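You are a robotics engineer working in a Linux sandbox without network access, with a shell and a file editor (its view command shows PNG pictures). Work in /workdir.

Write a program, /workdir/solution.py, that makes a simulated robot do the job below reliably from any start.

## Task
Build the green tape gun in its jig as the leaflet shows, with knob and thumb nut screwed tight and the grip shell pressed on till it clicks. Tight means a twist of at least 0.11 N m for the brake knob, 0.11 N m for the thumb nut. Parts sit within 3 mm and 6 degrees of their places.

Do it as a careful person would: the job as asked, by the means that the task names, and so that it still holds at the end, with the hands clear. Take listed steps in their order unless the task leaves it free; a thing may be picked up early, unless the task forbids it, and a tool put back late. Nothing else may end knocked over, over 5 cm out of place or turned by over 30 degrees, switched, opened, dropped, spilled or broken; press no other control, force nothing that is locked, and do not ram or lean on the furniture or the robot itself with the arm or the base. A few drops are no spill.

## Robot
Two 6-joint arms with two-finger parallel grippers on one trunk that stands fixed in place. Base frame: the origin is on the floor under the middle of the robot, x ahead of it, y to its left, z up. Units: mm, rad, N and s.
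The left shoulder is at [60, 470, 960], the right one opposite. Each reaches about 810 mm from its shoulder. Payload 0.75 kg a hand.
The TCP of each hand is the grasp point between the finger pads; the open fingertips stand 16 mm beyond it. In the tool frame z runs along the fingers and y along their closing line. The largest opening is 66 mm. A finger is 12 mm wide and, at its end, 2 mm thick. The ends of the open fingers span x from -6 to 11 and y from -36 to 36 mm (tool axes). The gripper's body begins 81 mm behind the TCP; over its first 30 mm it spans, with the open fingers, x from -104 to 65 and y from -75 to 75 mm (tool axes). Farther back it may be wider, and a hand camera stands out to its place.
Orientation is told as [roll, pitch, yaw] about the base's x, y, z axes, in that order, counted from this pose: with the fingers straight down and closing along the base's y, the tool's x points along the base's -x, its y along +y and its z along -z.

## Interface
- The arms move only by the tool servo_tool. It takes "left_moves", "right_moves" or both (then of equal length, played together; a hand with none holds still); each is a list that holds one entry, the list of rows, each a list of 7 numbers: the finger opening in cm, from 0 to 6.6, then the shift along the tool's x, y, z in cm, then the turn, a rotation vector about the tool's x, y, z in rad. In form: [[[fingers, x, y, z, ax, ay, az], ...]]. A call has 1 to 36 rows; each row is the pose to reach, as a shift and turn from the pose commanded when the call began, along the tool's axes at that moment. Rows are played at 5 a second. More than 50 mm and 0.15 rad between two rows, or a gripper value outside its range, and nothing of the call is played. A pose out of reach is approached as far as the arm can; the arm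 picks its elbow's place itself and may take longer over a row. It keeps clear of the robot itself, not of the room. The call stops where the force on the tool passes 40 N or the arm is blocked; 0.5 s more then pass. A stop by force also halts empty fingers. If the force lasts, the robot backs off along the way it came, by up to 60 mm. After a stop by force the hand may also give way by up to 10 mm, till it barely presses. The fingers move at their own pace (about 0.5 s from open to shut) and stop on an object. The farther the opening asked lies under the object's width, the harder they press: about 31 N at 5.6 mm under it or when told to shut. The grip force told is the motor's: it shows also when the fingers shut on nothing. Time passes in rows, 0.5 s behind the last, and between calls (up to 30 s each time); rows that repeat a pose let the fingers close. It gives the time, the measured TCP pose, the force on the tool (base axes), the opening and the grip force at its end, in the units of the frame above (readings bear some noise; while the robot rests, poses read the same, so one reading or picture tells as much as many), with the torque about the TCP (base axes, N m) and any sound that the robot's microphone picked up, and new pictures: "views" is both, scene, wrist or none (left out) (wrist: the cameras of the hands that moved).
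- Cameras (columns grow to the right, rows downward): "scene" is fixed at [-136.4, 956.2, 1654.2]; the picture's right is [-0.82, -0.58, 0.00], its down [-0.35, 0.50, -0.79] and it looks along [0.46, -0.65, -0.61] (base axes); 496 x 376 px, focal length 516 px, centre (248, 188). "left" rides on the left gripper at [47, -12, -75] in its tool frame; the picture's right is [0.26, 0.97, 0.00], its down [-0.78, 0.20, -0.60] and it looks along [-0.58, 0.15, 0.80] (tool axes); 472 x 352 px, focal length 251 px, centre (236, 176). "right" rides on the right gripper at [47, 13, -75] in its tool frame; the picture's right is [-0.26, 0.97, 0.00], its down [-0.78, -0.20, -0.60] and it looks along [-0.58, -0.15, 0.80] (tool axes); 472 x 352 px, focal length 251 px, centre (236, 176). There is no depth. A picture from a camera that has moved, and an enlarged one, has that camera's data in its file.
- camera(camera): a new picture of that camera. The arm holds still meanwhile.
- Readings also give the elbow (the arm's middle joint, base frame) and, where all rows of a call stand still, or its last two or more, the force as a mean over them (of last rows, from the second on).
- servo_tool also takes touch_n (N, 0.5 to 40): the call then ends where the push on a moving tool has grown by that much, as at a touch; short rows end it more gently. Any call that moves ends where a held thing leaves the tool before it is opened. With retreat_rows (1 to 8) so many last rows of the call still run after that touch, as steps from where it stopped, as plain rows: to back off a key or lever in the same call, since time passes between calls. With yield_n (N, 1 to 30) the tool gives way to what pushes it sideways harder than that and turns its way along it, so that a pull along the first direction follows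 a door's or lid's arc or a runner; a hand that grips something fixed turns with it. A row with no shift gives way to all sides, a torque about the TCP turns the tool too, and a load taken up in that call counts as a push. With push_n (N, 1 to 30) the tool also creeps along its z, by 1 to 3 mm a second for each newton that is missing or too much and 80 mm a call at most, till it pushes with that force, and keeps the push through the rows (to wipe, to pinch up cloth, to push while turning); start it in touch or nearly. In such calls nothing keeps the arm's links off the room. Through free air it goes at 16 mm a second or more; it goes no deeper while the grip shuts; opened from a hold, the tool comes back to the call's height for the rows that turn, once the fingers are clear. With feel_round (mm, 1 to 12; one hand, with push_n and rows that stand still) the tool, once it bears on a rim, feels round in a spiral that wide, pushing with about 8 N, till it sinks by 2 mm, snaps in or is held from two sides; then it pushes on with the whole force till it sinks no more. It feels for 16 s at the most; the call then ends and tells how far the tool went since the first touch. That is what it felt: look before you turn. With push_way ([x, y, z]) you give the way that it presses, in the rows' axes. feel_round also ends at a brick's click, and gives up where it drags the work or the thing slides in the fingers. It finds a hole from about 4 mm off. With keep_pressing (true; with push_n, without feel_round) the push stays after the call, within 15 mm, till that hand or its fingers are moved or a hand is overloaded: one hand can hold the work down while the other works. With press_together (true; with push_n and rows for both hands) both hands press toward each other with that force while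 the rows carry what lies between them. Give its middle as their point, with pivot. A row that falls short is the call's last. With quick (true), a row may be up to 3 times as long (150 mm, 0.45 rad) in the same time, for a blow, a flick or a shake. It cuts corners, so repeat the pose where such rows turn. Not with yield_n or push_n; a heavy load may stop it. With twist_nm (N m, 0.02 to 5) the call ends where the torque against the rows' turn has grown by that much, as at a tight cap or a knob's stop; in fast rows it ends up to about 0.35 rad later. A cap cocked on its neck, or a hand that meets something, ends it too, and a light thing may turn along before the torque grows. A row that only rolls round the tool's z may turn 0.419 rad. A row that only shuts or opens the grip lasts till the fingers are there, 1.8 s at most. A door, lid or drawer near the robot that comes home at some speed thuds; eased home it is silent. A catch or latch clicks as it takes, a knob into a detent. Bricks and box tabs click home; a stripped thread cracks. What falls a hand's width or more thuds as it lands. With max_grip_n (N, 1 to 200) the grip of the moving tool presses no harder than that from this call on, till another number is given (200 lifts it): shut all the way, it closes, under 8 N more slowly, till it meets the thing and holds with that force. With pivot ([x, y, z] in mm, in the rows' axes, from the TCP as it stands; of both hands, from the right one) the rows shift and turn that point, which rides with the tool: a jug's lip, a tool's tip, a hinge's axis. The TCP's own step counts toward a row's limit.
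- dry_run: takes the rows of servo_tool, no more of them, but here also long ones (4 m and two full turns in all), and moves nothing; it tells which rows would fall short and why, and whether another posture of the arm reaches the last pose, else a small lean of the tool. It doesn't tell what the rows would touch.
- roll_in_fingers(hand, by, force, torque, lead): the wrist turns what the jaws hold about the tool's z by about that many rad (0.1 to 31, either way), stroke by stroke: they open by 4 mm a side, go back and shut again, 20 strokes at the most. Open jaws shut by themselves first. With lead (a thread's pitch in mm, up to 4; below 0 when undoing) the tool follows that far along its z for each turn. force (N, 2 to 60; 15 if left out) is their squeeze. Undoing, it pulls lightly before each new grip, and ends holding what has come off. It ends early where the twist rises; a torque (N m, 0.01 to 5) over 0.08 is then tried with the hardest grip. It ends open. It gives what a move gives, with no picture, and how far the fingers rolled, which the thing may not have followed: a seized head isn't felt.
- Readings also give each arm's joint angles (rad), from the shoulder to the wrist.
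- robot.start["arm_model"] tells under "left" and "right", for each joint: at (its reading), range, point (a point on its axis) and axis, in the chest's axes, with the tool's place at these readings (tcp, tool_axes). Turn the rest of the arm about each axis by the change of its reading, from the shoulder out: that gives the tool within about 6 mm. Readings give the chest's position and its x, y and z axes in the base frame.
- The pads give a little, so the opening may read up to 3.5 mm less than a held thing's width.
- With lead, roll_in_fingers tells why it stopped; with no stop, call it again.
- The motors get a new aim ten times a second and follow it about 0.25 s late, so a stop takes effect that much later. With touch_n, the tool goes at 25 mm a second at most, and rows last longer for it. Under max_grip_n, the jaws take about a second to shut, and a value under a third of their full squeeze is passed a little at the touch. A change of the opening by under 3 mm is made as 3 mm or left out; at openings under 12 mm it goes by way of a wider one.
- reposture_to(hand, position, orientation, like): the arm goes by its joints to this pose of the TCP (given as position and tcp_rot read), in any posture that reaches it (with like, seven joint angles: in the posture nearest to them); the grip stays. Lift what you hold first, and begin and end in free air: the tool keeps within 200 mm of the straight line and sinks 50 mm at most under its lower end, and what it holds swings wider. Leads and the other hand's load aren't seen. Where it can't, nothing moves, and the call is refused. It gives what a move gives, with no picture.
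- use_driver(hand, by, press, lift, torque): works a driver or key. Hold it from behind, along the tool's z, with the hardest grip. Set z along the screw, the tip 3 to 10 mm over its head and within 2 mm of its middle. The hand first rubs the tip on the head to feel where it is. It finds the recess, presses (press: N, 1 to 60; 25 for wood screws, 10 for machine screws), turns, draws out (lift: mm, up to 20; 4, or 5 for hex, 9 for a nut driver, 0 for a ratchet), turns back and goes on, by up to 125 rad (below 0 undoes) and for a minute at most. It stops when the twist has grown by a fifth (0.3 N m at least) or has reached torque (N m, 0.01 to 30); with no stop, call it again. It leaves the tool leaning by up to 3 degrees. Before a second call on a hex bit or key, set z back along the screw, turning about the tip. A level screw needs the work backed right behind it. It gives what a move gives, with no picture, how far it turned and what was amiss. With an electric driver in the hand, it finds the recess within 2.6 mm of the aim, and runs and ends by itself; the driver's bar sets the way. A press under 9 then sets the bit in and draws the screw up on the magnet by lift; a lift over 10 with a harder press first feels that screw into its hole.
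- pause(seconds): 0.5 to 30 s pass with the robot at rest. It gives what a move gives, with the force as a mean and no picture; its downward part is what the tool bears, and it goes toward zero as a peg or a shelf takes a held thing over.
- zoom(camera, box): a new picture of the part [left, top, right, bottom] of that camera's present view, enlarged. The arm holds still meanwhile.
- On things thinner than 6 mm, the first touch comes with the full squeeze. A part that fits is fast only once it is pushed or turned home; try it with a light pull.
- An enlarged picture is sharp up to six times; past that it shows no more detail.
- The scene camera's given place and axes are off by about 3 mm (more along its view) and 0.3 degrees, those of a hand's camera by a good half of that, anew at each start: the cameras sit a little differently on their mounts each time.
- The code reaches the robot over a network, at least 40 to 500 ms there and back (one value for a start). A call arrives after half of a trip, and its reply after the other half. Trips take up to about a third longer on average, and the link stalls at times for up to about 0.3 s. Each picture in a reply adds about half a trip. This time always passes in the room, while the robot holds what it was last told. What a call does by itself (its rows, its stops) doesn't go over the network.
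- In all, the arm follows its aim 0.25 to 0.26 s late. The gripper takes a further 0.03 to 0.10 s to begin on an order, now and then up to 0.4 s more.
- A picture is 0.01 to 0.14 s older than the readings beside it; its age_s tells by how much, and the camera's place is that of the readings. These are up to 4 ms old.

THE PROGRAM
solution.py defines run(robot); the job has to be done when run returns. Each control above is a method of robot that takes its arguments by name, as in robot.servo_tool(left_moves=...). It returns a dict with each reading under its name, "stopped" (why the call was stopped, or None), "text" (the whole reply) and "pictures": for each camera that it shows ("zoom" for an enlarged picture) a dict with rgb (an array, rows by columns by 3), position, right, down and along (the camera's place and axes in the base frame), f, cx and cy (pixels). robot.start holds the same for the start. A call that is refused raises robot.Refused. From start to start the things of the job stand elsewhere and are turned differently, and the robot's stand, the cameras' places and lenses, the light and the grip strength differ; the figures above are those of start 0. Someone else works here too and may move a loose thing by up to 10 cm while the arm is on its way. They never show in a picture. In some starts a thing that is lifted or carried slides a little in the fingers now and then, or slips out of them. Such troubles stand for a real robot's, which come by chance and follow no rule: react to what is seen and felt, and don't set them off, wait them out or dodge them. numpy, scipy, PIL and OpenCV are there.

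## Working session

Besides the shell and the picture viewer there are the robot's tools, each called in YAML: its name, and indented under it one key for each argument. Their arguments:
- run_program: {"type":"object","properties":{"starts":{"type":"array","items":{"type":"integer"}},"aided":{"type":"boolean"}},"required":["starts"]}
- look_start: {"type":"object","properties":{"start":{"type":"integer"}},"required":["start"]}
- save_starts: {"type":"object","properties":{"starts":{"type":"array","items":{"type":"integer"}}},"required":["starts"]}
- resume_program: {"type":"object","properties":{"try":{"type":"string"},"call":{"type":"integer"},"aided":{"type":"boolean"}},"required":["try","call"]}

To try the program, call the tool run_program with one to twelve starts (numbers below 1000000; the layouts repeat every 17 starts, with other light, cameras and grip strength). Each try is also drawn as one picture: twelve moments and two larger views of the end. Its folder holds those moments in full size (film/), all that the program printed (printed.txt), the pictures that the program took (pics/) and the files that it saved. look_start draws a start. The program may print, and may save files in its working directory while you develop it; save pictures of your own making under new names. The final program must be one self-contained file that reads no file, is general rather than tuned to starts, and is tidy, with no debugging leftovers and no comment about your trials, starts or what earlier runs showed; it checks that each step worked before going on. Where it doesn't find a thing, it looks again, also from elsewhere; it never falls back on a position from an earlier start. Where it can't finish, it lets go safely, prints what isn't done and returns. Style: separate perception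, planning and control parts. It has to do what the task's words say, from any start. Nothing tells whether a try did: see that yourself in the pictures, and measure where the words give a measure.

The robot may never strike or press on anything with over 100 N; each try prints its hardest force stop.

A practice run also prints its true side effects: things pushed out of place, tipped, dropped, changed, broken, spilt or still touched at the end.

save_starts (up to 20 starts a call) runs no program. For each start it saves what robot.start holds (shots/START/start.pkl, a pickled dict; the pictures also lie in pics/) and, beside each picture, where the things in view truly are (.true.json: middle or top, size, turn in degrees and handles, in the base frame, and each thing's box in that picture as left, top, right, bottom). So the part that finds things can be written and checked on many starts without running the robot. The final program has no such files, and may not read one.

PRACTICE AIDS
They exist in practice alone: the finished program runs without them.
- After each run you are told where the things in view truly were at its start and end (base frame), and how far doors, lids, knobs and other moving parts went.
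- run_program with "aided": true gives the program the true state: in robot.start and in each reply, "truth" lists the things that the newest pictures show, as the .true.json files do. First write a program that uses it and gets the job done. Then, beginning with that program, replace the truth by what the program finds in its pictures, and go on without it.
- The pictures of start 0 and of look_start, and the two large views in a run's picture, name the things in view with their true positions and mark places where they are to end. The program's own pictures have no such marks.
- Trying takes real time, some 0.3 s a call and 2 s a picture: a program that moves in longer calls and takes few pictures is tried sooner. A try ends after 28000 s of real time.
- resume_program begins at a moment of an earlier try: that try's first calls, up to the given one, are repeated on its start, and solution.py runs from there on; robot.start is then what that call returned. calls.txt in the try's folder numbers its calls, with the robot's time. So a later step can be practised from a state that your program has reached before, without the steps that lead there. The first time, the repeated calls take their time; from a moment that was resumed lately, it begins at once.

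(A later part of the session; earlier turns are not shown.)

```bash
cd /workdir; cat src/80_job.py
```

```text
# ======================================================================
# The job: every step is checked, and a failed one is taken up afresh
# ======================================================================

# Base-frame views for the left arm (x, y, z, heading, lean); the right arm mirrors them.
PARK = (330, 430, 1020, 0, 0)
SURVEY = np.array([(330, 430, 990, -70, 5), (500, 430, 1010, -70, 5), (410, 320, 1050, -10, -20),
                   (480, 220, 980, 50, 0), (340, 130, 1000, -30, -10), (440, 170, 1010, -55, 0)])
SURVEY_SHIFTS = [(0, 0, 0, 0, 0), (-45, -35, -20, 25, 0), (20, 50, -15, -20, 12)]
SEARCH_ORDER = ("roll", "hub", "shell", "cheek", "wiper", "rubber", "knob", "washer", "nut", "guide")
SQUEEZE = dict(washer=8, hub=25, roll=30, knob=20, guide=20, rubber=20, wiper=22, cheek=28, nut=20, shell=28)
STEPS_PER_PART = 30
SNUG, TIGHT = 0.1, 0.18


class Setback(Exception):
    """A step did not work out."""


def expect(condition, complaint):
    if not condition:
        raise Setback(complaint)


def expect_done(stopped):
    expect(not stopped, f"the arm was stopped ({stopped})")


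class Job:
    def __init__(self, robot):
        self.robot = robot
        self.calibration = Calibration(robot.start)
        self.scene = Scene()
        self.eyes = Eyes(robot, self.calibration, self.scene)
        self.planner = Planner(self.calibration)
        self.arms = {side: Arm(robot, side, self.calibration) for side in SIDES}
        self.searches = 0
        self.failed_picks = []
        self.misfit = self.at_post = False

    def trace(self, *what):
        pass

    # ---- getting about

    def other(self, arm):
        return self.arms[opposite(arm.side)]

    @staticmethod
    def posture(arm, view):
        x, y, z, heading, lean = view
        sign = 1 if arm.side == "left" else -1
        return arm.linkage.solve(rigid(tool_rotation(sign * heading, lean), [x, sign * y, z]))

    def obstacles(self, without=None):
        return Obstacles(self.scene.clouds(without))

    @staticmethod
    def hand_body(arm):
        return Placed(arm.pose, None, hand_mesh(int(round(arm.width))), "hand")

    def travel(self, arm, joints):
        """Move to the joints by a way that is clear of the things and of the other hand."""
        expect(arm.linkage.room(joints) > -0.05, "the place is out of reach")
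        points, margins = hand_cloud(int(max(arm.width, arm.opening)))
        if arm.part:
            load = apply(arm.held, arm.part.mesh.cloud[::12])
            points, margins = np.r_[points, load], np.r_[margins, np.full(len(load), 6.0)]
        other = self.other(arm)
        clouds = self.scene.clouds() + [apply(other.pose, self.hand_body(other).mesh.cloud)]
        if other.part:
            clouds.append(apply(other.pose @ other.held, other.part.mesh.cloud))
        way = self.planner.way(arm.side, arm.goal, joints, (points, margins), Obstacles(clouds))
        stopped = arm.sweep(way, 22 if arm.part else 32)
        if stopped == ASTRAY:
            arm.jump(joints - [0, 0.2, 0, 0, 0, 0])
            stopped = arm.sweep([arm.goal, joints], 22)
        expect_done(stopped)

    def come_over(self, arm, pose, offset):
        """Travel to the offset from the pose, or to as much of it as is within reach."""
        self.park(self.other(arm))
        choices = arm.readings_for(np.array([shifted(pose, share * offset) for share in (1, 0.8, 0.6, 0.4)]))
        self.travel(arm, choices[np.argmax(arm.linkage.room(choices) > 0)])

    def park(self, arm):
        joints = self.posture(arm, PARK)
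        if np.abs(joints - arm.goal).max() > 0.1:
            self.travel(arm, joints)

    # ---- finding things

    def tour(self, shift, move):
        """Pictures of the table from both hands: (side, picture, joints, opening)."""
        views = []
        for arm in self.arms.values():
            for view in SURVEY + shift:
                move(arm, self.posture(arm, view))
                views.append((arm.side, self.eyes.picture(arm.side), arm.joints, arm.width))
            move(arm, self.posture(arm, PARK))
        return views

    def get_bearings(self):
        """Look the table over: where the board, the cameras, the hands and the parts truly are."""
        for arm in self.arms.values():
            arm.jump(self.posture(arm, PARK))
        for shift in SURVEY_SHIFTS:
            views = self.tour(shift, lambda arm, joints: arm.sweep([arm.goal, joints], 36))
            shots = self.eyes.orient(views)
            if shots:
                self.scene.note_surroundings(shots)
                for name in SEARCH_ORDER:
                    self.note_part(PARTS[name], shots)
                self.scene.note_clutter(shots)
                return
        raise Setback("the board with the jig was not found")

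    def note_part(self, part, shots):
        body = find_part(part, shots, self.scene.others(part.name))
        if body is not None:
            self.scene.put(part, body.pose)
            self.trace("found", part, apply(body.pose, part.mesh.centre))

    def search(self, part):
        """Look for a lost part: on its post if it was lost there, and over the table from other places each time."""
        for arm in self.arms.values():
            arm.opening = WIDEST
            self.park(arm)
        self.searches += 1
        if self.at_post and self.searches % 2:
            self.scene.put(part, self.scene.seat(part))
            self.see_seated(part)
        else:
            shift = SURVEY_SHIFTS[self.searches % len(SURVEY_SHIFTS)]
            self.note_part(part, self.eyes.placed_shots(self.tour(shift, self.travel)))
            expect(part.name in self.scene.bodies, "not found")

    def watch(self, arm, targets, anew=False):
        """Bring the other hand to where its camera sees the targets from the side, or from a new side."""
        watcher = self.other(arm)
        watching = self.eyes.has_in_view(watcher, targets.mean(0))
        if watching and not anew:
            return
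        eyes = np.array([(hand.pose @ CAMERA_MOUNTS[hand.side])[:3, 3] for hand in (arm, watcher)[:1 + watching]])
        obstacles = Obstacles(self.scene.clouds() + [apply(arm.pose, self.hand_body(arm).mesh.cloud)])
        pose = self.planner.viewpoint(watcher.side, targets, eyes, obstacles)
        if pose is not None:
            watcher.opening = WIDEST
            self.travel(watcher, watcher.readings_for(pose))

    def look_at(self, part, pose, first, also=None):
        """Shots of a part that should be at the pose: from the first arm, and from the other if it has it in view."""
        centre = apply(pose, part.mesh.centre)
        focus = centre if also is None else (centre + also) / 2
        radius = part.mesh.radius + np.linalg.norm(focus - centre) + 10
        arms = [first] + [self.other(first)] * self.eyes.has_in_view(self.other(first), centre)
        return [shot for arm in arms for shot in self.eyes.look(
            arm, focus, radius, [Placed(pose, None, part.mesh, part.name), self.hand_body(self.other(arm))])]

    def examine(self, arm, part, pose, measure, looks, also=None):
        """Measure a part that should be at the pose; while in doubt, the other hand looks from elsewhere."""
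        for look in range(looks):
            if look:
                self.watch(arm, sight_marks(part, pose), anew=True)
            shots = self.look_at(part, pose, arm, also)
            match = measure(shots, self.scene.others(part.name))
            arm.seen_from(match.eye)
            self.trace("held" if arm.part else "seen", part, shots, *match[:3])
            if is_sure(match):
                break
        return match

    def see_lying(self, arm, part):
        """Measure a loose part from close by; it counts as lost if it is not there."""
        pose = self.scene.bodies[part.name].pose
        match = self.examine(arm, part, pose, functools.partial(measure_lying, part, pose), 2)
        del self.scene.bodies[part.name]
        expect(is_sure(match), "not where it was")
        self.scene.put(part, match.pose)
        return match.pose

    def see_held(self, arm, also=None):
        """Measure how the part lies in the hand; returns its pose."""
        self.check_hold(arm)
        match = self.examine(arm, arm.part, arm.pose @ arm.held,
                             lambda *seen: measure_held(arm.part, arm.pose, arm.held, *seen), 2, also)
        arm.held = inverse(arm.pose) @ match.pose
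        return match.pose

    # ---- taking and passing on

    def check_hold(self, arm):
        if arm.width < 0.5 * arm.span:
            arm.part = None
            raise Setback("slipped out of the fingers")

    def shut_on(self, arm, part, pose, grasp):
        """Grip the part; the fingers open again unless they find it as wide as it should be."""
        opening = arm.opening
        arm.relax()
        arm.squeeze(SQUEEZE[part.name])
        self.trace("shut", part, arm.width, grasp.width)
        if not 0.7 * grasp.width - 1 < arm.width < grasp.width + 7:
            arm.open_to(opening)
            return False
        arm.part, arm.held, arm.span = part, inverse(arm.pose) @ pose, grasp.width
        return True

    def shunned(self, pick):
        """The extra cost of a pick that is like one that has failed."""
        return sum(6.0 for pose in self.failed_picks if np.less(gap(pose, pick.pose), (12, 20)).all())

    def approach_part(self, part, option):
        """Come over the planned pose and look again; that pose moved with the part, or None if it lies otherwise."""
        arm, planned = self.arms[option.side], self.scene.bodies[part.name].pose
        arm.opening = option.opening
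        self.come_over(arm, option.pose, 40 * approach(option.pose))
        pose = nearest_equivalent(part, self.see_lying(arm, part), planned)
        self.scene.put(part, pose)
        target = pose @ inverse(planned) @ option.pose
        alike = np.less(gap(centred(part, pose), centred(part, planned)), (6, 9)).all()
        return target if alike and arm.linkage.room(arm.readings_for(target, arm.goal)) > 0.005 else None

    def pick(self, part):
        surroundings = self.scene.bodies[part.name].pose, self.obstacles(), self.obstacles(part.name)
        pick = self.planner.route(part, *surroundings, self.shunned)
        if pick is None or len(self.failed_picks) > 2 and not self.at_post:
            return self.shove(part, self.planner.shove(part, *surroundings))
        target = self.approach_part(part, pick)
        if target is None:
            return
        arm, way, pose = self.arms[pick.side], approach(target), self.scene.bodies[part.name].pose
        self.failed_picks.append(target)
        stopped = arm.close_in(target, way, 14)
        self.trace("at grasp", part, arm.side, arm.miss(target), pick.cost, pick.grasp.cost)
        if stopped or not self.shut_on(arm, part, pose, pick.grasp):
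            arm.shift(40 * way)
            raise Setback("the fingers missed it")
        del self.scene.bodies[part.name]
        arm.shift(UP * max(40, self.at_post * (ENTRY[part.name] + 12 - mouth_of(part, pose)[2])))
        self.failed_picks, self.misfit, self.at_post = [], False, False
        self.see_held(arm)

    def shove(self, part, plan):
        """Push a part that cannot be taken as it lies along the table."""
        self.failed_picks = []
        if plan is None:
            del self.scene.bodies[part.name]
            raise Setback("no hand can take it as it seems to lie")
        (start, push), arm = plan, self.arms[plan[0].side]
        target = self.approach_part(part, start)
        if target is None:
            return
        run_up = RUN_UP * unit(push)
        if not (arm.close_in(target, approach(target), 14) or arm.shift(run_up + push, 4)):
            self.scene.put(part, pushed(part, self.scene.bodies[part.name].pose, apply(target, FINGERTIP) + run_up, push))
        self.trace("shoved", part, push, arm.miss(shifted(target, run_up + push)), arm.force)
        arm.shift(-6 * unit(push))
        arm.shift(40 * approach(target))
        arm.open_to(WIDEST)
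        self.see_lying(arm, part)

    def pass_on(self, arm):
        """Bring the held part one step nearer to its seat."""
        self.check_hold(arm)
        move = self.planner.next_move(arm.side, arm.part, Grasp(inverse(arm.held), arm.width, 0), self.obstacles())
        self.trace("move", arm.part, arm.side, move and move[0])
        if move is None:
            part = arm.part
            self.lay_aside(arm)
            self.see_lying(arm, part)
        else:
            {"seat": self.seat, "hand over": self.hand_over, "set down": self.set_down}[move[0]](arm, move[1])

    def hand_over(self, giver, meeting):
        part, taker, taking = giver.part, self.other(giver), meeting.taking
        self.park(taker)
        self.travel(giver, giver.readings_for(meeting.place))
        giver.relax()
        self.check_hold(giver)
        expected = giver.pose @ giver.held
        taker.opening = taking.opening
        self.travel(taker, taker.readings_for(expected @ taking.pose @ rigid(None, -UP * 45)))
        blockers = [self.hand_body(giver), Placed(expected, None, part.mesh, part.name)]
        shots = self.eyes.look(taker, apply(expected, part.mesh.centre), part.mesh.radius + 12, blockers)
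        match = measure_offered(part, expected, shots, self.scene.others())
        self.trace("offered", part, shots, *match[:3])
        pose = nearest_equivalent(part, match.pose, expected)
        target, back = pose @ taking.pose, -(pose @ taking.pose)[:3, 2]
        waiting, as_planned = taker.pose, gap(pose, expected)[1] < 30
        if is_sure(match) and not as_planned:
            giver.held = inverse(giver.pose) @ pose
        taken = is_sure(match) and as_planned and not taker.close_in(target, back, 22)
        self.trace("at grasp", part, taker.side, taker.miss(target))
        if not (taken and self.shut_on(taker, part, pose, taking.grasp)):
            taker.glide(waiting)
            self.park(taker)
            giver.open_to(0)
            self.see_held(giver)
            raise Setback("the other hand could not take it over")
        giver.part = None
        giver.open_to(giver.width + 14)
        giver.shift(-50 * giver.pose[:3, 2])
        self.see_held(taker)
        self.park(giver)

    def let_go(self, arm, spare=10):
        """Open the fingers and draw them back."""
        part, pose = arm.part, arm.pose @ arm.held
        arm.relax()
        arm.open_to(arm.width + spare)
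        arm.part = None
        self.scene.put(part, pose)
        arm.shift(42 * approach(arm.pose))

    def set_down(self, arm, option):
        place = option.pose @ arm.held
        self.come_over(arm, option.pose, UP * 30)
        self.watch(arm, sight_marks(arm.part, arm.pose @ arm.held))
        self.see_held(arm)
        arm.glide(nearest_equivalent(arm.part, place, arm.pose @ arm.held) @ inverse(arm.held), 5)
        self.let_go(arm)

    def lay_aside(self, arm):
        """Lay the part on a free spot of the board, in whatever way the hand can."""
        part = arm.part
        option = self.planner.lay_down(arm.side, part, Grasp(inverse(arm.held), arm.width, 0), self.obstacles())
        expect(np.isfinite(option.cost), "no place to lay it down")
        self.come_over(arm, option.pose, UP * 30)
        arm.glide(option.pose, 5)
        self.let_go(arm)

    # ---- seating

    def line_up(self, arm, slant):
        """Hold the part over its post, a shade against the way it would skid; returns the seat, turned as the part is."""
        part = arm.part
        for _ in range(3):
            pose = self.see_held(arm, tip_of(part))
            seat = nearest_equivalent(part, self.scene.seat(part), pose) @ slant
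            above = shifted(seat, UP * hover_height(part) - 0.5 * arm.lean())
            miss, tilt = np.linalg.norm((mouth_of(part, above) - mouth_of(part, pose))[:2]), gap(seat, pose)[1]
            self.trace("line up", part, mouth_of(part, above) - mouth_of(part, pose), tilt)
            expect(miss < 25 and tilt < 25, "it has shifted in the fingers")
            expect_done(arm.settle(above @ inverse(arm.held), UP, 0.8))
            if miss < 2.5 and tilt < 2:
                break
        return seat

    def lower(self, arm, seat, enough):
        """Lower the part to the pose; if it stays above the height that is enough, press until it sinks."""
        def sunk():
            return mouth_of(arm.part, arm.pose @ arm.held)[2] < enough

        arm.glide(seat @ inverse(arm.held), 4)
        for force in (0, 3, 6, 9):
            if force:
                arm.bear(force)
            if force == 3 and not sunk() and not arm.part.round:
                arm.wiggle(seat[:3, 3])
            self.trace("lower", arm.part, force, mouth_of(arm.part, arm.pose @ arm.held) - mouth_of(arm.part, seat), arm.force)
            if sunk() and not force:
                return True
            if sunk() or force in (0, 9):
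                arm.relax()
            if sunk():
                return True
        return False

    def seat(self, arm, option):
        """Slip the part over its post, see that it went on, lower it and let go."""
        part = arm.part
        release, hover, planned = RELEASE.get(part.name, 0), hover_height(part), option.pose @ arm.held
        slant = rigid(nearest_equivalent(part, part.seat, planned)[:3, :3].T @ planned[:3, :3])
        self.come_over(arm, shifted(option.pose, UP * (hover - release)), UP * 18)
        expect_done(arm.glide(shifted(option.pose, UP * (hover - release)), 6))
        self.watch(arm, sight_marks(part, shifted(part.seat, UP * hover)))
        seat = self.line_up(arm, slant)
        self.at_post, self.searches = True, 0
        self.lower(arm, shifted(seat, UP * max(hover - HOVER - 6.5, release) - 0.5 * arm.lean()), ENTRY[part.name] - 2.3)
        pose = self.see_held(arm, tip_of(part))
        if not is_on_post(part, seat, pose) and mouth_of(part, pose)[2] > ENTRY[part.name] - 2.5:
            arm.feel_for_hole()
            pose = self.see_held(arm, tip_of(part))
        if not is_on_post(part, seat, pose):
            arm.shift(UP * (ENTRY[part.name] + 16 - mouth_of(part, pose)[2]))
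            self.at_post = False
            raise Setback("it did not go onto its post")
        seat = nearest_equivalent(part, self.scene.seat(part), seat) @ slant
        height = mouth_of(part, pose)[2] - part.seat[2, 3]
        while height > release + 0.5:
            height = max(height - 9, release)
            if not self.lower(arm, shifted(seat, UP * height), part.seat[2, 3] + height + 3.5):
                break
        self.let_go(arm)
        self.scene.put(part, shifted(seat, UP * (release if part.name in THREADED else 0)))

    def see_seated(self, part):
        """Look at the part on its post; returns how high above its seat it is."""
        arm = min(self.arms.values(), key=lambda arm: gap(arm.pose, part.seat)[0])
        pose = self.scene.bodies[part.name].pose
        arm.open_to(WIDEST)
        self.watch(arm, sight_marks(part, pose))
        if not self.eyes.has_in_view(arm, apply(pose, part.mesh.centre)):
            arm = self.other(arm)
        seat = nearest_equivalent(part, self.scene.seat(part), pose)
        match = self.examine(arm, part, pose, functools.partial(measure_seated, part, seat), 3)
        del self.scene.bodies[part.name]
        expect(is_sure(match), "not seen on its post")
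        self.scene.put(part, match.pose)
        expect(is_on_post(part, seat, match.pose), "it is not on its post")
        return (centred(part, match.pose) - centred(part, seat))[2, 3]

    # ---- making fast

    def screw(self, part):
        """Turn the part down its thread stroke by stroke, until it twice withstands the full twist."""
        side, poses = self.planner.stroke(part, self.obstacles(part.name))
        expect(side, "no hand can turn it")
        arm, opening = self.arms[side], GRASPS[part.name][0].width + 12
        height = (centred(part, self.scene.bodies[part.name].pose) - centred(part, part.seat))[2, 3]
        arm.opening = opening
        self.come_over(arm, shifted(poses[len(poses) // 2], UP * height), UP * 30)
        self.eyes.look(arm, top_of(part), 40)
        poses = self.scene.frame.pose @ poses
        arm.glide(shifted(poses[len(poses) // 2], UP * height))
        arm.pass_through(shifted(poses[len(poses) // 2::-2], UP * height))
        turned, stops = 0.0, 0
        while stops < 3:
            expect(turned < 10 * 360, "it does not come tight")
            start = shifted(poses[0], UP * max(height - turned / 360, 0))
            if np.linalg.norm(arm.miss(start)) > 2.5:
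                expect_done(arm.settle(start, UP, 2.0))
            first, arm.opening = arm.pose, 0
            self.trace("stroke", part, arm.miss(start), stops, turned)
            step, twist, grip = (3, TIGHT, FULL_GRIP) if stops else (7.4, SNUG, 16)
            stopped = arm.pass_through(screwed(first, self.scene.seat(part), 5 * (len(poses) - 1), step),
                                       fingers_first=True, twist_nm=twist, max_grip_n=grip)
            angle, width = gap(first, arm.pose)[1], arm.width
            self.trace("turned", part, angle, width, arm.force, stopped)
            turned += angle
            stops = stops + 1 if stopped and "torque" in stopped and (angle < 15 or stops < 2) else 0
            arm.opening = opening
            if stopped:
                arm.open_to(opening)
            back = shifted(poses[:int(angle / 5) + 1], UP * max(height - turned / 360, 0))
            arm.pass_through(np.r_[back[:0:-2], back[:1], back[:1]], fingers_first=True, quick=True, max_grip_n=FULL_GRIP)
            if abs(width - GRASPS[part.name][0].width) > 4:
                arm.shift(UP * 30)
                raise Setback("the fingers missed it")
        self.scene.put(part, self.scene.seat(part))
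        arm.shift(UP * 16)
        arm.pass_through(shifted(poses[:len(poses) // 2], UP * 16))
        arm.shift(30 * approach(arm.pose))

    def push_down(self, part, place, forces):
        """Press on a place of the part with the shut fingertips, harder each time, until it clicks; True if it did."""
        option = self.planner.touch(place + UP * 9, self.obstacles(part.name), -UP * 15)
        expect(np.isfinite(option.cost), "no hand can press on it")
        arm = self.arms[option.side]
        arm.opening = 0
        self.come_over(arm, option.pose, UP * 20)
        expect_done(arm.settle(option.pose, UP, 1.5))
        arm.shift(-UP * 11, 4)
        arm.relax()
        self.trace("touch", part, apply(arm.pose, FINGERTIP) - place, arm.force)
        for force in forces:
            if arm.clicked or arm.bear(force):
                break
            self.trace("pushed", part, force, apply(arm.pose, FINGERTIP) - place, arm.force)
        arm.relax()
        arm.shift(UP * 14)
        arm.shift(26 * approach(option.pose))
        return arm.clicked

    def press_shell(self, part, height):
        """Press on the middle of the shell, then on its ends, until it is heard to click."""
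        return any(arm.clicked for arm in self.arms.values()) or any(
            self.push_down(part, apply(self.scene.seat(part), [x, 0, part.height + height]), range(6, 31, 4))
            for x in (0, 28, -28))

    def finish(self, part):
        """Bring a part that is on its post all the way home; True once it is there."""
        height = self.see_seated(part)
        if part.name == "shell":
            self.misfit = not self.press_shell(part, max(height, 0))
            return not self.misfit
        if part.name in THREADED:
            self.screw(part)
            self.calibration.loosen(3, 1)
            height = self.see_seated(part)
        elif height > 2.5:
            self.push_down(part, top_of(part) + UP * height, (3, 6))
            height = self.see_seated(part)
        self.misfit = height > 2.5 and part.name not in THREADED
        return height < 2.5

    # ---- the whole

    def step(self, part):
        """Do what comes next for the part; True when it is fitted."""
        holders = [arm for arm in self.arms.values() if arm.part]
        if holders:
            self.pass_on(holders[0])
        elif part.name not in self.scene.bodies:
            self.search(part)
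        elif is_on_post(part, self.scene.seat(part), self.scene.bodies[part.name].pose) and not self.misfit:
            return self.finish(part)
        else:
            self.pick(part)
        return False

    def fit(self, part):
        self.failed_picks, self.at_post, self.planner.whim = [], False, 0.0
        self.calibration.loosen(0.7, 0.2)
        for arm in self.arms.values():
            arm.clicked = False
        for _ in range(STEPS_PER_PART):
            try:
                if self.step(part):
                    return True
            except (Setback, self.robot.Refused) as trouble:
                print(f"{part.name}: {trouble}")
                self.planner.whim = min(self.planner.whim + 0.6, 2.0)
        return False

    def stand_back(self):
        """Lay down whatever is held and take both hands clear."""
        for arm in self.arms.values():
            for action in (self.lay_aside, self.park) if arm.part else (self.park,):
                try:
                    action(arm)
                except (Setback, self.robot.Refused) as trouble:
                    print(f"{arm.side} hand: {trouble}")


def run(robot):
    job, left = Job(robot), list(PARTS)
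    try:
        job.get_bearings()
        while left and job.fit(PARTS[left[0]]):
            left.pop(0)
    except (Setback, robot.Refused) as trouble:
        print(trouble)
    job.stand_back()
    print("Not done: " + ", ".join(left) if left else "The tape gun is built.")
```

```bash
cd /workdir; cat src/50_planning.py
```

```text
# ======================================================================
# Planning: grasps, clearance, routes from hand to hand, ways and strokes
# ======================================================================

FINGERTIP = np.array([3.6, 0.0, 16.0])
WIDEST = 66.0
Grasp = namedtuple("Grasp", "pose width cost")
Option = namedtuple("Option", "cost side grasp pose opening")
Meeting = namedtuple("Meeting", "cost place taking")


def pinches(places, width, depths, pitches, turn=np.eye(3), sides=(0,), cost=0.0):
    """Grasps that close along the turned y axis, pitched about it, with the tips so deep past each place."""
    return [Grasp(rigid(turn, place) @ rigid(tool_rotation(side, pitch)) @ rigid(None, UP * depth - FINGERTIP), width,
                  cost + 0.3 * number + 0.12 * (max(depths) - depth))
            for number, place in enumerate(places) for depth in depths for pitch in pitches for side in sides]


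def heights(*values):
    return [UP * value for value in values]


ABOVE, AROUND, BOTH = range(-60, 61, 10), range(-165, 181, 15), (0, 180)
GRASPS = {
    "washer": pinches(heights(2), 34, [4], ABOVE),
    "hub": pinches(heights(55), 22, [7], ABOVE),
    "roll": pinches([(0, 44.5, 40)], 13, [7], ABOVE, sides=BOTH),
    "knob": pinches(heights(8), 29.5, [5, 2], AROUND),
    "guide": pinches(heights(41, 30), 14, [7, 3.5], AROUND),
    "rubber": pinches(heights(40, 30), 30, [7], AROUND),
    "wiper": pinches(heights(40, 30), 13.8, [6], AROUND, sides=BOTH)
    + pinches(heights(25.75), 51.5, [4, 1.5], AROUND, rot_x(90), BOTH, 1.0),
    "cheek": pinches([(x, 0, 3.5) for x in (0, 12, 24, 36)], 28, [5], ABOVE, sides=BOTH),
    "nut": pinches(heights(7.4), 24, [4.5, 2, 0], AROUND),
    "shell": pinches([(x, 0, 8) for x in (0, 16, -16, 32, -32, 44, -44)], 33, [4], range(-70, 71, 10), sides=BOTH),
}
# For parts that lie awkwardly.
SPARE_GRASPS = {
    "washer": pinches(heights(2), 34, [2, 1], ABOVE, cost=1.0) + pinches([(0, 0, 2)], 4, [-7], [0], rot_x(90), BOTH, 1.0),
    "hub": pinches([(0, 33.5, 42)], 3, [6], ABOVE, sides=BOTH, cost=1.0),
    "roll": pinches(heights(24), 48, [-34], [0], rot_x(90), BOTH, 1.0),
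    "knob": pinches(heights(8), 16, [-2], [0], rot_x(90), BOTH, 1.0),
    "guide": pinches(heights(46, 35), 14, [4, 1.5], AROUND, cost=1.0)
    + pinches(heights(25.75), 51.5, [3], [0], rot_x(90), BOTH, 1.0),
    "rubber": pinches(heights(45, 35), 30, [3], AROUND, cost=1.0)
    + pinches(heights(25.75), 51.5, [3], [0], rot_x(90), BOTH, 1.0),
    "wiper": pinches([(0, 4.5, z) for z in (25.75, 40, 11.5)], 13.8, [1.5], ABOVE, rot_z(90) @ rot_y(90), BOTH, 1.5),
    "cheek": pinches([(x, 0, 3.5) for x in (0, 24, 42)], 28, [2.5], ABOVE, sides=BOTH, cost=1.0)
    + pinches([(x, -8, 3.5) for x in (0, 24, -24)], 7, [6], ABOVE, rot_x(90), BOTH, 1.0),
    "nut": pinches(heights(6), 12, [-1], [0], rot_x(90), BOTH, 1.0),
    "shell": pinches([(x, 0, 8) for x in (0, 28, -28)], 33, [4, 1], AROUND, sides=BOTH, cost=1.0)
    + pinches([(x, 0, 7.1) for x in (0, 28, -28)], 14.2, [0], AROUND, rot_x(90), BOTH, 1.0),
}
# Height of each part's underside where it meets its post, and how far above its seat it is let go.
ENTRY = dict(washer=78, hub=78, roll=78, knob=78, guide=61.5, rubber=74.4, wiper=61.5, cheek=74.4, nut=74.4, shell=33)
RELEASE = dict(washer=7, roll=18, knob=6, nut=6)
# The shell's pegs are short enough to take it at a slant (degrees), which saves reach.
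SLANTS = dict(shell=(0, 7, -7))
THREADED = ("knob", "nut")
HOVER, RUN_UP = 5.0, 11.0


def poses_of(grasps):
    return np.array([grasp.pose for grasp in grasps])


def cost_of(option):
    return option.cost


def equivalents(part, pose, step=15):
    """The poses in which the part would look and work the same."""
    turns = spin(2, np.radians(np.arange(0, 360, step) if part.round else [0]))
    return (pose @ np.array(part.twins)[:, None] @ turns).reshape(-1, 4, 4)


def nearest_equivalent(part, pose, present):
    """Of the poses equivalent to the first, the one turned least from the present one."""
    turns = [pose @ twin for twin in part.twins]
    if part.round:
        turns = [rigid(rotation_between(present[:3, 2], turn[:3, 2]) @ present[:3, :3], turn[:3, 3]) for turn in turns]
    return min(turns, key=lambda turn: gap(turn, present)[1])


def centred(part, pose):
    return pose @ rigid(None, part.mesh.centre)


def mouth_of(part, pose):
    """The middle of the face that points down."""
    return apply(pose, UP * (0 if pose[2, 2] > 0 else part.height))


def tip_of(part):
    """Where the part meets its post."""
    return np.r_[part.seat[:2, 3], ENTRY[part.name]]


def top_of(part):
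    """A place on the seated part's top that is clear of its post."""
    return apply(part.seat, [0, 44.5 if part.name == "roll" else 0, part.height])


def sight_marks(part, pose):
    """Places on a part that a camera should be able to see."""
    return apply(pose, [part.mesh.centre, UP * 0, UP * part.height])


def is_on_post(part, seat, pose):
    seat = nearest_equivalent(part, seat, pose)
    mouth = mouth_of(part, pose)
    offset = mouth - mouth_of(part, seat)
    return np.linalg.norm(offset[:2]) < 3.5 and offset[2] > -4 and mouth[2] < ENTRY[part.name] - 1.9 and gap(seat, pose)[1] < 10


def screwed(pose, axis, degrees, step):
    """The hand's poses as it turns clockwise about the axis, bearing down a little and following the thread."""
    angles = eased(degrees / step) * degrees
    poses = axis @ spin(2, -np.radians(angles)) @ inverse(axis) @ pose
    return shifted(poses, -np.outer(angles / 360 + np.minimum(angles / 20, 1.0), UP))


def stands_in(part, grasp):
    """Whether the hand is above the part when that is upright."""
    return min((twin @ grasp.pose)[2, 2] for twin in part.twins) < -0.45


def hover_height(part):
    """How far above its seat a part is lined up."""
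    return ENTRY[part.name] + HOVER - part.seat[2, 3]


def approach(poses):
    """The direction from which a hand comes down on a grasp."""
    return unit(UP - poses[..., :3, 2])


@functools.lru_cache(maxsize=None)
def hand_mesh(opening):
    return Mesh(hand_solids(opening))


@functools.lru_cache(maxsize=None)
def hand_cloud(opening):
    """Points on a hand, with the room that each needs: little at the tips, more behind."""
    mesh = hand_mesh(opening)
    points = np.r_[mesh.corners, mesh.points, mesh.surface(2.5)[0]]
    margins = np.clip(1.4 + 0.06 * (FINGERTIP[2] - points[:, 2]), 1.4, 9.0)
    size = 2 ** np.round(np.log2(2 * margins))[:, None]
    kept = np.unique(np.c_[points // size, size], axis=0, return_index=True)[1]
    return points[kept], margins[kept]


def headroom(points):
    """How far the points are from the floor that the table and the board make."""
    beside = (np.abs(points[..., :2]) - np.array(BOARD[:2]) / 2).max(-1)
    return np.minimum(np.maximum(beside, points[..., 2]), points[..., 2] - TABLE_TOP)


def any_pinches(part, pose, turns):
    """Pinches of a lying part by a hand turned in these ways: poses, widths and how unsafe they are."""
    centre = apply(pose, part.mesh.centre)
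    cloud = np.float32((apply(pose, part.mesh.points[thinned(np.arange(len(part.mesh.points)), 900)]) - centre) @ turns)
    x, y, z = np.moveaxis(cloud, -1, 0)
    places = np.arange(-part.mesh.radius - 10, part.mesh.radius + 10, 5)
    first, second = np.array([[cloud[np.arange(len(turns)), (side * y - 0.2 * z - 1000 * (np.abs(x - place) > 5)).argmax(1)]
                               for place in places] for side in (1, -1)])
    places = np.broadcast_to(places[:, None], first.shape[:2])
    widths, middles = np.where(np.abs(first[..., 0] - places) > 5, 0, (first - second)[..., 1]), (first + second)[..., 1] / 2
    wedge = (widths - np.min([np.roll(widths, step, 0) for step in (-2, -1, 0, 1, 2)], 0)) / 2
    slant = np.degrees(np.arctan2(np.linalg.norm((first - second)[..., ::2], axis=-1), widths))
    skew = np.degrees(np.arctan(np.gradient(middles, 5, axis=0)))
    risks = wedge + (slant / 15) ** 2 + (skew / 20) ** 2 + np.abs(places) / 25
    kept = (widths > 6) & (widths < 50) & (wedge < 2) & (slant < 40)
    tips = np.stack([places, middles, np.maximum(first, second)[..., 2]], -1)[kept]
    hands = np.tile(rigid(None, centre), (len(tips), 1, 1))
    hands[:, :3, :3] = turns[np.nonzero(kept)[1]]
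    depths = np.array([3, 5, 8])
    hands = [shifted(hands, np.einsum("nij,nj->ni", hands[:, :3, :3], tips + UP * depth - FINGERTIP)) for depth in depths]
    return np.concatenate(hands), np.tile(widths[kept], 3), (risks[kept] + 6 / depths[:, None]).ravel()


def askew(part, closings):
    """By how many degrees the closing lines, in the part's axes, miss its nearest pair of faces."""
    shares = np.abs(closings)
    if part.round:
        shares[..., 0] = np.hypot(shares[..., 0], shares[..., 1])
    return np.degrees(np.arccos(np.minimum(shares.max(-1), 1)))


def pushed(part, pose, contact, push):
    """Where a lying part slides to when a fingertip meets it at the contact and moves on by the push."""
    centre = apply(pose, part.mesh.centre)
    spread = np.linalg.norm((apply(pose, part.mesh.cloud) - centre)[:, :2], axis=1).mean() ** 2
    for step in np.tile(push / 5, (5, 1)):
        lever = (contact - centre) * [1, 1, 0]
        slide = (spread * step + lever * (lever @ step)) / (spread + lever @ lever)
        turn = rotation(np.cross(lever, slide) / spread)
        pose = rigid(turn, centre + slide - turn @ centre) @ pose
        centre, contact = centre + slide, contact + step
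    return pose


class Obstacles:
    """Things to keep clear of, besides the floor."""

    def __init__(self, clouds):
        self.tree = cKDTree(np.concatenate(clouds))

    def clearance(self, poses, cloud, floor=True):
        """For each pose, the least share of its margin that a point keeps clear (3 at most)."""
        points, margins = cloud
        places = poses[:, None, :3, 3] + points @ poses[:, :3, :3].transpose(0, 2, 1)
        shares = np.full(len(poses), 3.0)
        if floor:
            shares = np.minimum(shares, (headroom(places) / margins).min(1))
        free = shares > 0.5
        for near, bound in ((margins < 4, 12.0), (margins >= 4, 27.0)):
            if near.any() and free.any():
                distances = self.tree.query(places[free][:, near], distance_upper_bound=bound)[0]
                shares[free] = np.minimum(shares[free], (distances / margins[near]).min(1))
                free = shares > 0.5
        return shares


def crowding(shares):
    """The cost of having only so much clearance."""
    return np.where(shares > 0.6, 2.0 / np.maximum(shares, 0.6) ** 2 + 60 * np.maximum(0.85 - shares, 0), np.inf)


class Planner:
    """Chooses which hand takes a part, how, and by what way it gets to its seat."""

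    TURNS = Rotation.random(1500, 0).as_matrix()
    DOWNWARD = np.array([rigid(tool_rotation(heading, lean, heading - twist))
                         for heading, lean, twist in grid(range(0, 360, 15), range(5, 61, 5), range(0, 360, 15))])

    def __init__(self, calibration):
        self.calibration = calibration
        self.dice, self.whim = np.random.default_rng(0), 0.0

    def strain(self, side, poses):
        """The cost of an arm's posture at each pose, infinite where out of reach; the whim varies plans after setbacks."""
        joints = self.calibration.joints(side, poses)
        room = self.calibration.linkages[side].room(joints)
        cost = 0.1 / (np.maximum(room, 0) + 0.06) + 0.15 * joints[..., 3] ** 2 + 0.03 * joints[..., 5] ** 2
        cost += 0.06 / (joints[..., 4] ** 2 + 0.015) + 0.2 / ((joints[..., 2] - Linkage.CRANK) ** 2 + 0.03)
        return np.where(room > 0.02, cost + self.whim * self.dice.random(cost.shape), np.inf)

    def best_options(self, side, grasps, poses, costs, obstacles, spares, beside=None):
        """For each grasp (row of poses), the cheapest pose that is clear along its way out and as the fingers shut."""
        options = []
        for grasp, row, cost, way in zip(grasps, poses, costs, approach(poses)):
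            some = np.argsort(cost)[:min(10, np.isfinite(cost).sum())]
            best = Option(np.inf, side, grasp, None, None)
            shut = beside.clearance(row[some], hand_cloud(int(grasp.width))) if beside and len(some) else 3.0
            for number, spare in enumerate(spares if len(some) else ()):
                opening = int(min(grasp.width + spare, WIDEST))
                shares = np.minimum(obstacles.clearance(row[some], hand_cloud(opening)), shut)
                for i in np.argsort(cost[some] + crowding(shares))[:2]:
                    extra = grasp.cost + cost[some[i]] + 0.8 * number
                    if extra + crowding(shares[i]) < best.cost:
                        out = np.array([shifted(row[some[i]], way[some[i]] * mm) for mm in (8, 18, 32)])
                        total = extra + crowding(min(shares[i], obstacles.clearance(out, hand_cloud(opening)).min()))
                        best = min(best, Option(total, side, grasp, row[some[i]], opening), key=cost_of)
            options.append(best)
        return options

    def effort(self, side, poses, rise):
        """The cost of coming down to each pose from so much higher up."""
        lean = np.degrees(np.arccos(np.clip(-poses[..., 2, 2], -1, 1)))
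        costs = self.strain(side, poses) + 0.5 * self.strain(side, shifted(poses, UP * rise)) + (lean / 65) ** 2
        return np.where((lean > 72) | (np.abs(poses[..., 2, 1]) > 0.62), np.inf, costs)

    def picks(self, side, part, grasps, pose, around, beside):
        """The best way to take the lying part with each of the grasps; the obstacles with the part and without it."""
        poses = equivalents(part, pose) @ poses_of(grasps)[:, None]
        return self.best_options(side, grasps, poses, self.effort(side, poses, 40), around, (18, 10, 26), beside)

    def makeshifts(self, part, pose, around, beside):
        """Picks with any pinch that will hold the part."""
        centre, options = apply(pose, part.mesh.centre), []
        for side in SIDES:
            inward = unit((apply(self.calibration.base, self.calibration.linkages[side].shoulder) - centre) * [1, 1, 0])
            turns = self.DOWNWARD[askew(part, self.DOWNWARD[:, :3, 1] @ pose[:3, :3]) < 22]
            turns = turns[np.isfinite(self.effort(side, shifted(turns, centre + inward * part.mesh.radius / 2), 40))]
            if len(turns) < 3:
                continue
            poses, widths, risks = any_pinches(part, pose, turns[thinned(np.arange(len(turns)), 2500), :3, :3])
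            corners = FINGERTIP + grid([-5, 5], [0], [0]) + np.multiply.outer(widths / 2 + 5, [[[0, 1, 0]], [[0, -1, 0]]])
            corners = poses[:, None, :3, 3] + corners.reshape(-1, 4, 3) @ poses[:, :3, :3].transpose(0, 2, 1)
            risks += (askew(part, poses[:, :3, 1] @ pose[:3, :3]) / 8) ** 2
            costs = np.where(headroom(corners).min(1) > 1.2, risks + self.effort(side, poses, 40), np.inf)
            some = np.argsort(costs)[:min(160, np.isfinite(costs).sum())]
< truncated lines 295-303 >
... [linkage.shoulder for linkage in self.calibration.linkages.values()])
        distances = min(np.linalg.norm(cloud - shoulders[:, None], axis=-1), key=np.mean)
        return min([pick.cost for pick in picks] + [50]) + distances.mean() / 20 - np.ptp(distances) / 4

    def shove(self, part, pose, around, beside):
        """Where to put the shut fingertips, and the push from there, that leave a part easiest to take; or None."""
        centre, cloud = apply(pose, part.mesh.centre), apply(pose, part.mesh.cloud)
        along = unit(pose[:3, (np.ptp(part.mesh.corners, axis=0) * np.hypot(*pose[:2, :3])).argmax()] * [1, 1, 0])
        face = np.abs(pose[2, :3]).argmax()
        downhill, shoves = pose[:3, face] * pose[2, face] * (not part.round), []
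        for way in (rot_z(turn) @ along for turn in range(0, 360, 90)):
            ahead, aside = (cloud - centre) @ way, (cloud - centre) @ np.cross(UP, way)
            offsets = np.array([0, -0.75, 0.75][:1 + 2 * (aside.max() > 20)]) * aside.max()
            for offset, length in grid(offsets, (25, 50)) if way @ downhill > -0.15 else ():
                contact = centre + way * ahead[np.abs(aside - offset) < 6].min() + offset * np.cross(UP, way)
                moved = pushed(part, pose, contact, way * length)
                points = apply(moved, part.mesh.cloud)
                if (beside.tree.query(points[::5], distance_upper_bound=3)[0].min() < 2
                        or (headroom(points) < -2).mean() > (headroom(cloud) < -2).mean() + 0.04):
                    continue
                start = min((self.touch(contact - RUN_UP * way + UP * rise, around, way * (RUN_UP + length))
                             for rise in (-2, 1, 4)), key=cost_of)
                if np.isfinite(start.cost):
                    shoves.append((start.cost / 2 + self.promise(part, moved, beside), start, way * length))
        return min(shoves, key=lambda shove: shove[0])[1:] if shoves else None

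    def seatings(self, side, part, grasps, obstacles):
        """The best way to put the part on its seat with each of the grasps."""
        release = RELEASE.get(part.name, 0)
        seats = (equivalents(part, part.seat, 10)[:, None] @ spin(0, np.radians(SLANTS.get(part.name, [0])))).reshape(-1, 4, 4)
        poses = shifted(seats, UP * release) @ poses_of(grasps)[:, None]
        costs = 1.5 * self.effort(side, poses, hover_height(part) + 6 - release) + 30 * np.abs(seats[:, 2, 1])
        return self.best_options(side, grasps, poses, costs, obstacles, (9,))

    @staticmethod
    def free_places(part, turns, obstacles):
        """Poses in which the part, turned in one of these ways, rests on the board with room around it."""
        points = part.mesh.cloud[::10]
        spots = grid(np.arange(-105, 50, 25), np.arange(-260, 261, 30), [0.5])
        places = np.array([rigid(turn, spot - UP * (part.mesh.corners @ turn[2]).min()) for turn in turns for spot in spots])
        places = places[[np.abs(apply(place, points)[:, 0]).max() < BOARD[0] / 2 - 5 for place in places]]
        return places[obstacles.clearance(places, (points, np.full(len(points), 9.0)), False) > 2.2]

    def lay_down(self, side, part, grasp, obstacles):
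        """The easiest way to get a held part onto the board: upright, or else whichever way up."""
        anyhow = [tool_rotation(0, lean) @ grasp.pose[:3, :3].T for lean in (-30, 0, 30)]
        turns = [rot_z(heading) @ turn for heading in range(0, 360, 45) for turn in [np.eye(3)] + anyhow]
        places = self.free_places(part, turns, obstacles)
        poses = places @ grasp.pose
        tips = [poses @ np.r_[FINGERTIP + [0, y, 0], 1] for y in (-grasp.width / 2 - 6, grasp.width / 2 + 6)]
        poses = shifted(poses, np.outer(np.maximum(6 - np.min(tips, 0)[:, 2], 0), UP))[None]
        wrong = np.array([gap(nearest_equivalent(part, part.seat, place), place)[1] for place in places])
        costs = self.effort(side, poses, 40) + 3 * (places[:, 2, 2] < 0.999) + wrong / 30
        return self.best_options(side, [grasp], poses, costs, obstacles, (12,))[0]

    def set_downs(self, side, part, grasps, obstacles, seatings):
        """For each grasp, the best way to stand the part where a hand can take it straight to its seat."""
        places = self.free_places(part, [rot_z(yaw) for yaw in range(0, 360, 360 if part.round else 30)], obstacles)
        rests = np.array([equivalents(part, place, 20) for place in places])
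        onward = [option.cost + self.effort(option.side, rests @ option.grasp.pose, 40).min(1)
                  for option in sorted(seatings, key=cost_of)[:12]]
        own = self.effort(side, rests[:, None] @ poses_of(grasps[::1 + len(grasps) // 12])[:, None], 40).min((1, 2))
        chosen = []
        for number in np.argsort(np.min(onward, 0) + own)[:16]:
            costs = [option.cost + self.picks(option.side, part, [option.grasp], places[number], obstacles, None)[0].cost
                     for option in sorted(seatings, key=cost_of)[:12]]
            chosen.append((number, min(costs)))
        numbers, costs = map(list, zip(*chosen))
        poses = rests[numbers].reshape(-1, 4, 4) @ poses_of(grasps)[:, None]
        costs = self.effort(side, poses, 40) + np.repeat(costs, rests.shape[1])
        return self.best_options(side, grasps, poses, costs, obstacles, (12,))

    def handovers(self, part, giver, grasp, takings):
        """Meetings of the hands in which the other one gets one of the takings' grasps, best first."""
        taker = opposite(giver)
        holder = Obstacles([apply(grasp.pose, hand_mesh(int(grasp.width + 4)).cloud)])
        itself = Obstacles([part.mesh.cloud])
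        pairs = []
        for option in sorted((o for o in takings if np.isfinite(o.cost)), key=cost_of)[:24]:
            opening = int(min(option.grasp.width + 14, WIDEST))
            poses = equivalents(part, np.eye(4), 30) @ option.grasp.pose
            shares = np.min([holder.clearance(poses @ rigid(None, -UP * back), hand_cloud(opening), False) for back in (0, 12)], 0)
            if itself.clearance(poses[:1], hand_cloud(opening), False)[0] > 0.8:
                pairs += [(option.cost + 2 * crowding(share) + 0.6 * (1 + pose[:3, 2] @ grasp.pose[:3, 2]) ** 2, option, pose, opening)
                          for share, pose in zip(shares, poses) if share > 1.0]
        meetings = []
        for cost, option, pose, opening in sorted(pairs, key=lambda pair: pair[0])[:8]:
            strain, place = self.meeting_place(giver, taker, inverse(grasp.pose) @ pose)
            if np.isfinite(strain):
                meetings.append(Meeting(cost + strain, place, option._replace(pose=pose, opening=opening)))
        return sorted(meetings, key=cost_of)

    def meeting_place(self, giver, taker, relative):
        """The giver's pose over the board's near half at which both arms are most at ease."""
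        middle = apply(self.calibration.base, [470, 0, 0])
        poses = np.tile(np.eye(4), (3, len(self.TURNS), 1, 1))
        poses[..., :3, :3] = self.TURNS
        poses[..., :3, 3] = np.array([[middle[0], middle[1] + y, 190] for y in (-70, 0, 70)])[:, None]
        poses = poses.reshape(-1, 4, 4)
        costs = 0.0
        for side, own in ((giver, poses), (taker, poses @ relative)):
            outward = own[:, 1, 2] * (1 if side == "left" else -1)
            costs = costs + 0.5 * (self.strain(side, own) + self.strain(side, own @ rigid(None, -UP * 50)))
            costs = costs + np.where((own[:, 2, 2] > 0.1) | (outward > -0.2), np.inf, 0.5 * own[:, 2, 2])
        return costs.min(), poses[costs.argmin()]

    def route(self, part, pose, around, beside, shunned):
        """The pick from which the part gets to its seat most easily; None if no hand can take it."""
        usual, every = GRASPS[part.name], GRASPS[part.name] + SPARE_GRASPS[part.name]
        routes = [(np.inf, None)]
        for grasps, enough in ((usual, 18), (every, 48)):
            seatings = {side: self.seatings(side, part, grasps, beside) for side in SIDES}
            picks = [(pick.cost + shunned(pick), pick, seating) for side in SIDES for pick, seating
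                     in zip(self.picks(side, part, grasps, pose, around, beside), seatings[side]) if np.isfinite(pick.cost)]
            routes += [(cost + min(seating.cost, 30 + 10 * (not stands_in(part, pick.grasp))), pick)
                       for cost, pick, seating in picks]
            for cost, pick, _ in sorted(picks, key=lambda entry: entry[0])[:8]:
                takings = seatings[opposite(pick.side)]
                if cost + min(takings, key=cost_of).cost + 4 < min(route[0] for route in routes):
                    routes += [(cost + meeting.cost + 3, pick) for meeting in self.handovers(part, pick.side, pick.grasp, takings)]
            if min(route[0] for route in routes) < enough:
                break
        else:
            routes += [(pick.cost + shunned(pick) + 40, pick) for pick in self.makeshifts(part, pose, around, beside)]
        return min(routes, key=lambda route: route[0])[1]

    def next_move(self, side, part, grasp, obstacles):
        """What to do with a held part: ("seat", "hand over" or "set down", how); None if nothing helps."""
        if askew(part, grasp.pose[:3, 1]) > 18:
            return None
        seating = self.seatings(side, part, [grasp], obstacles)[0]
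        if np.isfinite(seating.cost):
            return "seat", seating
        other, every = opposite(side), GRASPS[part.name] + SPARE_GRASPS[part.name]
        seatings = {hand: self.seatings(hand, part, every, obstacles) for hand in SIDES}
        meetings = self.handovers(part, side, grasp, seatings[other])
        if meetings:
            return "hand over", meetings[0]
        onward = seatings[side] + seatings[other]
        setting = self.set_downs(side, part, [grasp], obstacles, onward)[0]
        if np.isfinite(setting.cost):
            return "set down", setting
        meetings = self.handovers(part, side, grasp, self.set_downs(other, part, every, obstacles, onward))
        return ("hand over", meetings[0]) if meetings else None

    def viewpoint(self, side, targets, eyes, obstacles):
        """A pose whose camera sees the targets freely, from low down and across the views from the eyes; or None."""
        focus = targets.mean(0)
        heading, slope, roll, distance = grid(np.arange(0, 360, 15), (18, 30, 42, 54), np.arange(0, 360, 30), (215, 265)).T
        cameras = spin(2, np.radians(heading)) @ spin(1, np.radians(90 + slope)) @ spin(2, np.radians(roll))
        sights = cameras[:, :3, 2].copy()
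        cameras[:, :3, 3] = focus - distance[:, None] * sights
        poses = cameras @ rigid(rot_x(-14)) @ inverse(self.calibration.mounts[side].pose)
        costs = self.strain(side, poses) + 4 * ((sights @ unit(focus - eyes).T) ** 2).sum(1) + (slope / 45) ** 2 + distance / 200
        some = np.argsort(costs)[:min(120, np.isfinite(costs).sum())]
        if not len(some):
            return None
        towards = unit(cameras[some, None, :3, 3] - targets)
        lines = targets[:, None] + towards[:, :, None] * np.arange(14, 170, 4)[:, None]
        hidden = (obstacles.tree.query(lines, distance_upper_bound=5)[0].min(-1) < 4).mean(1)
        costs = costs[some] + 8 * hidden
        some = some[np.argsort(costs)[:40]]
        clear = obstacles.clearance(poses[some], hand_cloud(int(WIDEST))) > 2.9
        return poses[some[clear.argmax()]] if clear.any() else None

    def way(self, side, first, last, cloud, obstacles):
        """Joints to pass through: the ends raised from the shoulder as little as keeps the hand clear."""
        ways = []
        for rise in (0.0, 0.06, 0.12, 0.2, 0.3, 0.42):
            ends = np.array([first, last])
            tops = self.calibration.tool(side, ends)[:, 2, 3]
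            ends[:, 1] -= np.maximum(rise - (tops - tops.min()) / 650, 0)
            stops = [first, *ends, last]
            between = np.concatenate([np.linspace(a, b, 2 + int(np.abs(b - a).max() / 0.05)) for a, b in zip(stops, stops[1:])])
            poses = self.calibration.tool(side, between)
            shares = obstacles.clearance(poses, cloud)
            apart = np.minimum(*(np.linalg.norm(poses[:, :3, 3] - poses[end, :3, 3], axis=1) for end in (0, -1)))
            needed = np.minimum(0.8 * min(shares[0], shares[-1], 1.5) + apart / 40, 2.5)
            ways.append(((shares - needed).min(), stops))
            if ways[-1][0] >= 0:
                break
        return max(ways, key=lambda way: way[0])[1]

    def strokes(self, side, part, obstacles, bend):
        """Clockwise turns about a threaded part with the elbow bent so much: the hand's poses, 5 degrees apart."""
        cloud = hand_cloud(int(GRASPS[part.name][0].width + 12))
        for grasp in pinches(heights(8), 0, [4], range(-60, 61, 5)):
            poses = part.seat @ spin(2, np.radians(np.arange(270, -271, -5))) @ grasp.pose
            joints = self.calibration.joints(side, poses)
            good = np.isfinite(self.strain(side, poses) + self.strain(side, shifted(poses, UP * 20)))
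            good &= (joints[:, 2] > Linkage.CRANK + bend) & (np.abs(joints[:, 4]) > 0.22) & (np.abs(joints[:, 3]) < 1.5)
            good[1:] &= np.abs(np.diff(joints, axis=0)).max(1) < 0.3
            poses = poses[longest_run(good)]
            poses = poses[longest_run(obstacles.clearance(poses, cloud) > 1.1)] if len(poses) else poses
            spare = max(len(poses) - 29, 0)
            if len(poses):
                yield poses[spare // 2:len(poses) - (spare + 1) // 2]

    def stroke(self, part, obstacles):
        """The hand and the poses that turn a threaded part best, with a well bent elbow if that can be."""
        for bend, least in ((0.6, 14), (0.45, 11), (0.25, 4)):
            strokes = [(side, poses) for side in SIDES for poses in self.strokes(side, part, obstacles, bend) if len(poses) >= least]
            if strokes:
                return max(strokes, key=lambda stroke: len(stroke[1]) * (0.6 - 0.4 * stroke[1][0, 2, 2]))
        return None, None

    def touch(self, place, obstacles, onward):
        """The best way to bring the shut fingertips to a place, and so much farther."""
        options = []
        for side in SIDES:
            grasps = pinches([place], 0, [0], range(-55, 56, 5))
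            poses = rigid(None, place) @ spin(2, np.radians(np.arange(0, 360, 10))) @ rigid(None, -place) @ poses_of(grasps)[:, None]
            costs = self.effort(side, poses, 20) + self.strain(side, shifted(poses, onward)) - 4 * poses[..., 2, 2]
            options += self.best_options(side, grasps, poses, costs, obstacles, (0,))
        return min(options, key=cost_of)


def longest_run(flags):
    """The slice of the longest stretch of true flags."""
    changes = np.flatnonzero(np.diff(np.r_[0, flags, 0])).reshape(-1, 2)
    return slice(*max(changes, key=lambda run: run[1] - run[0], default=(0, 0)))
```

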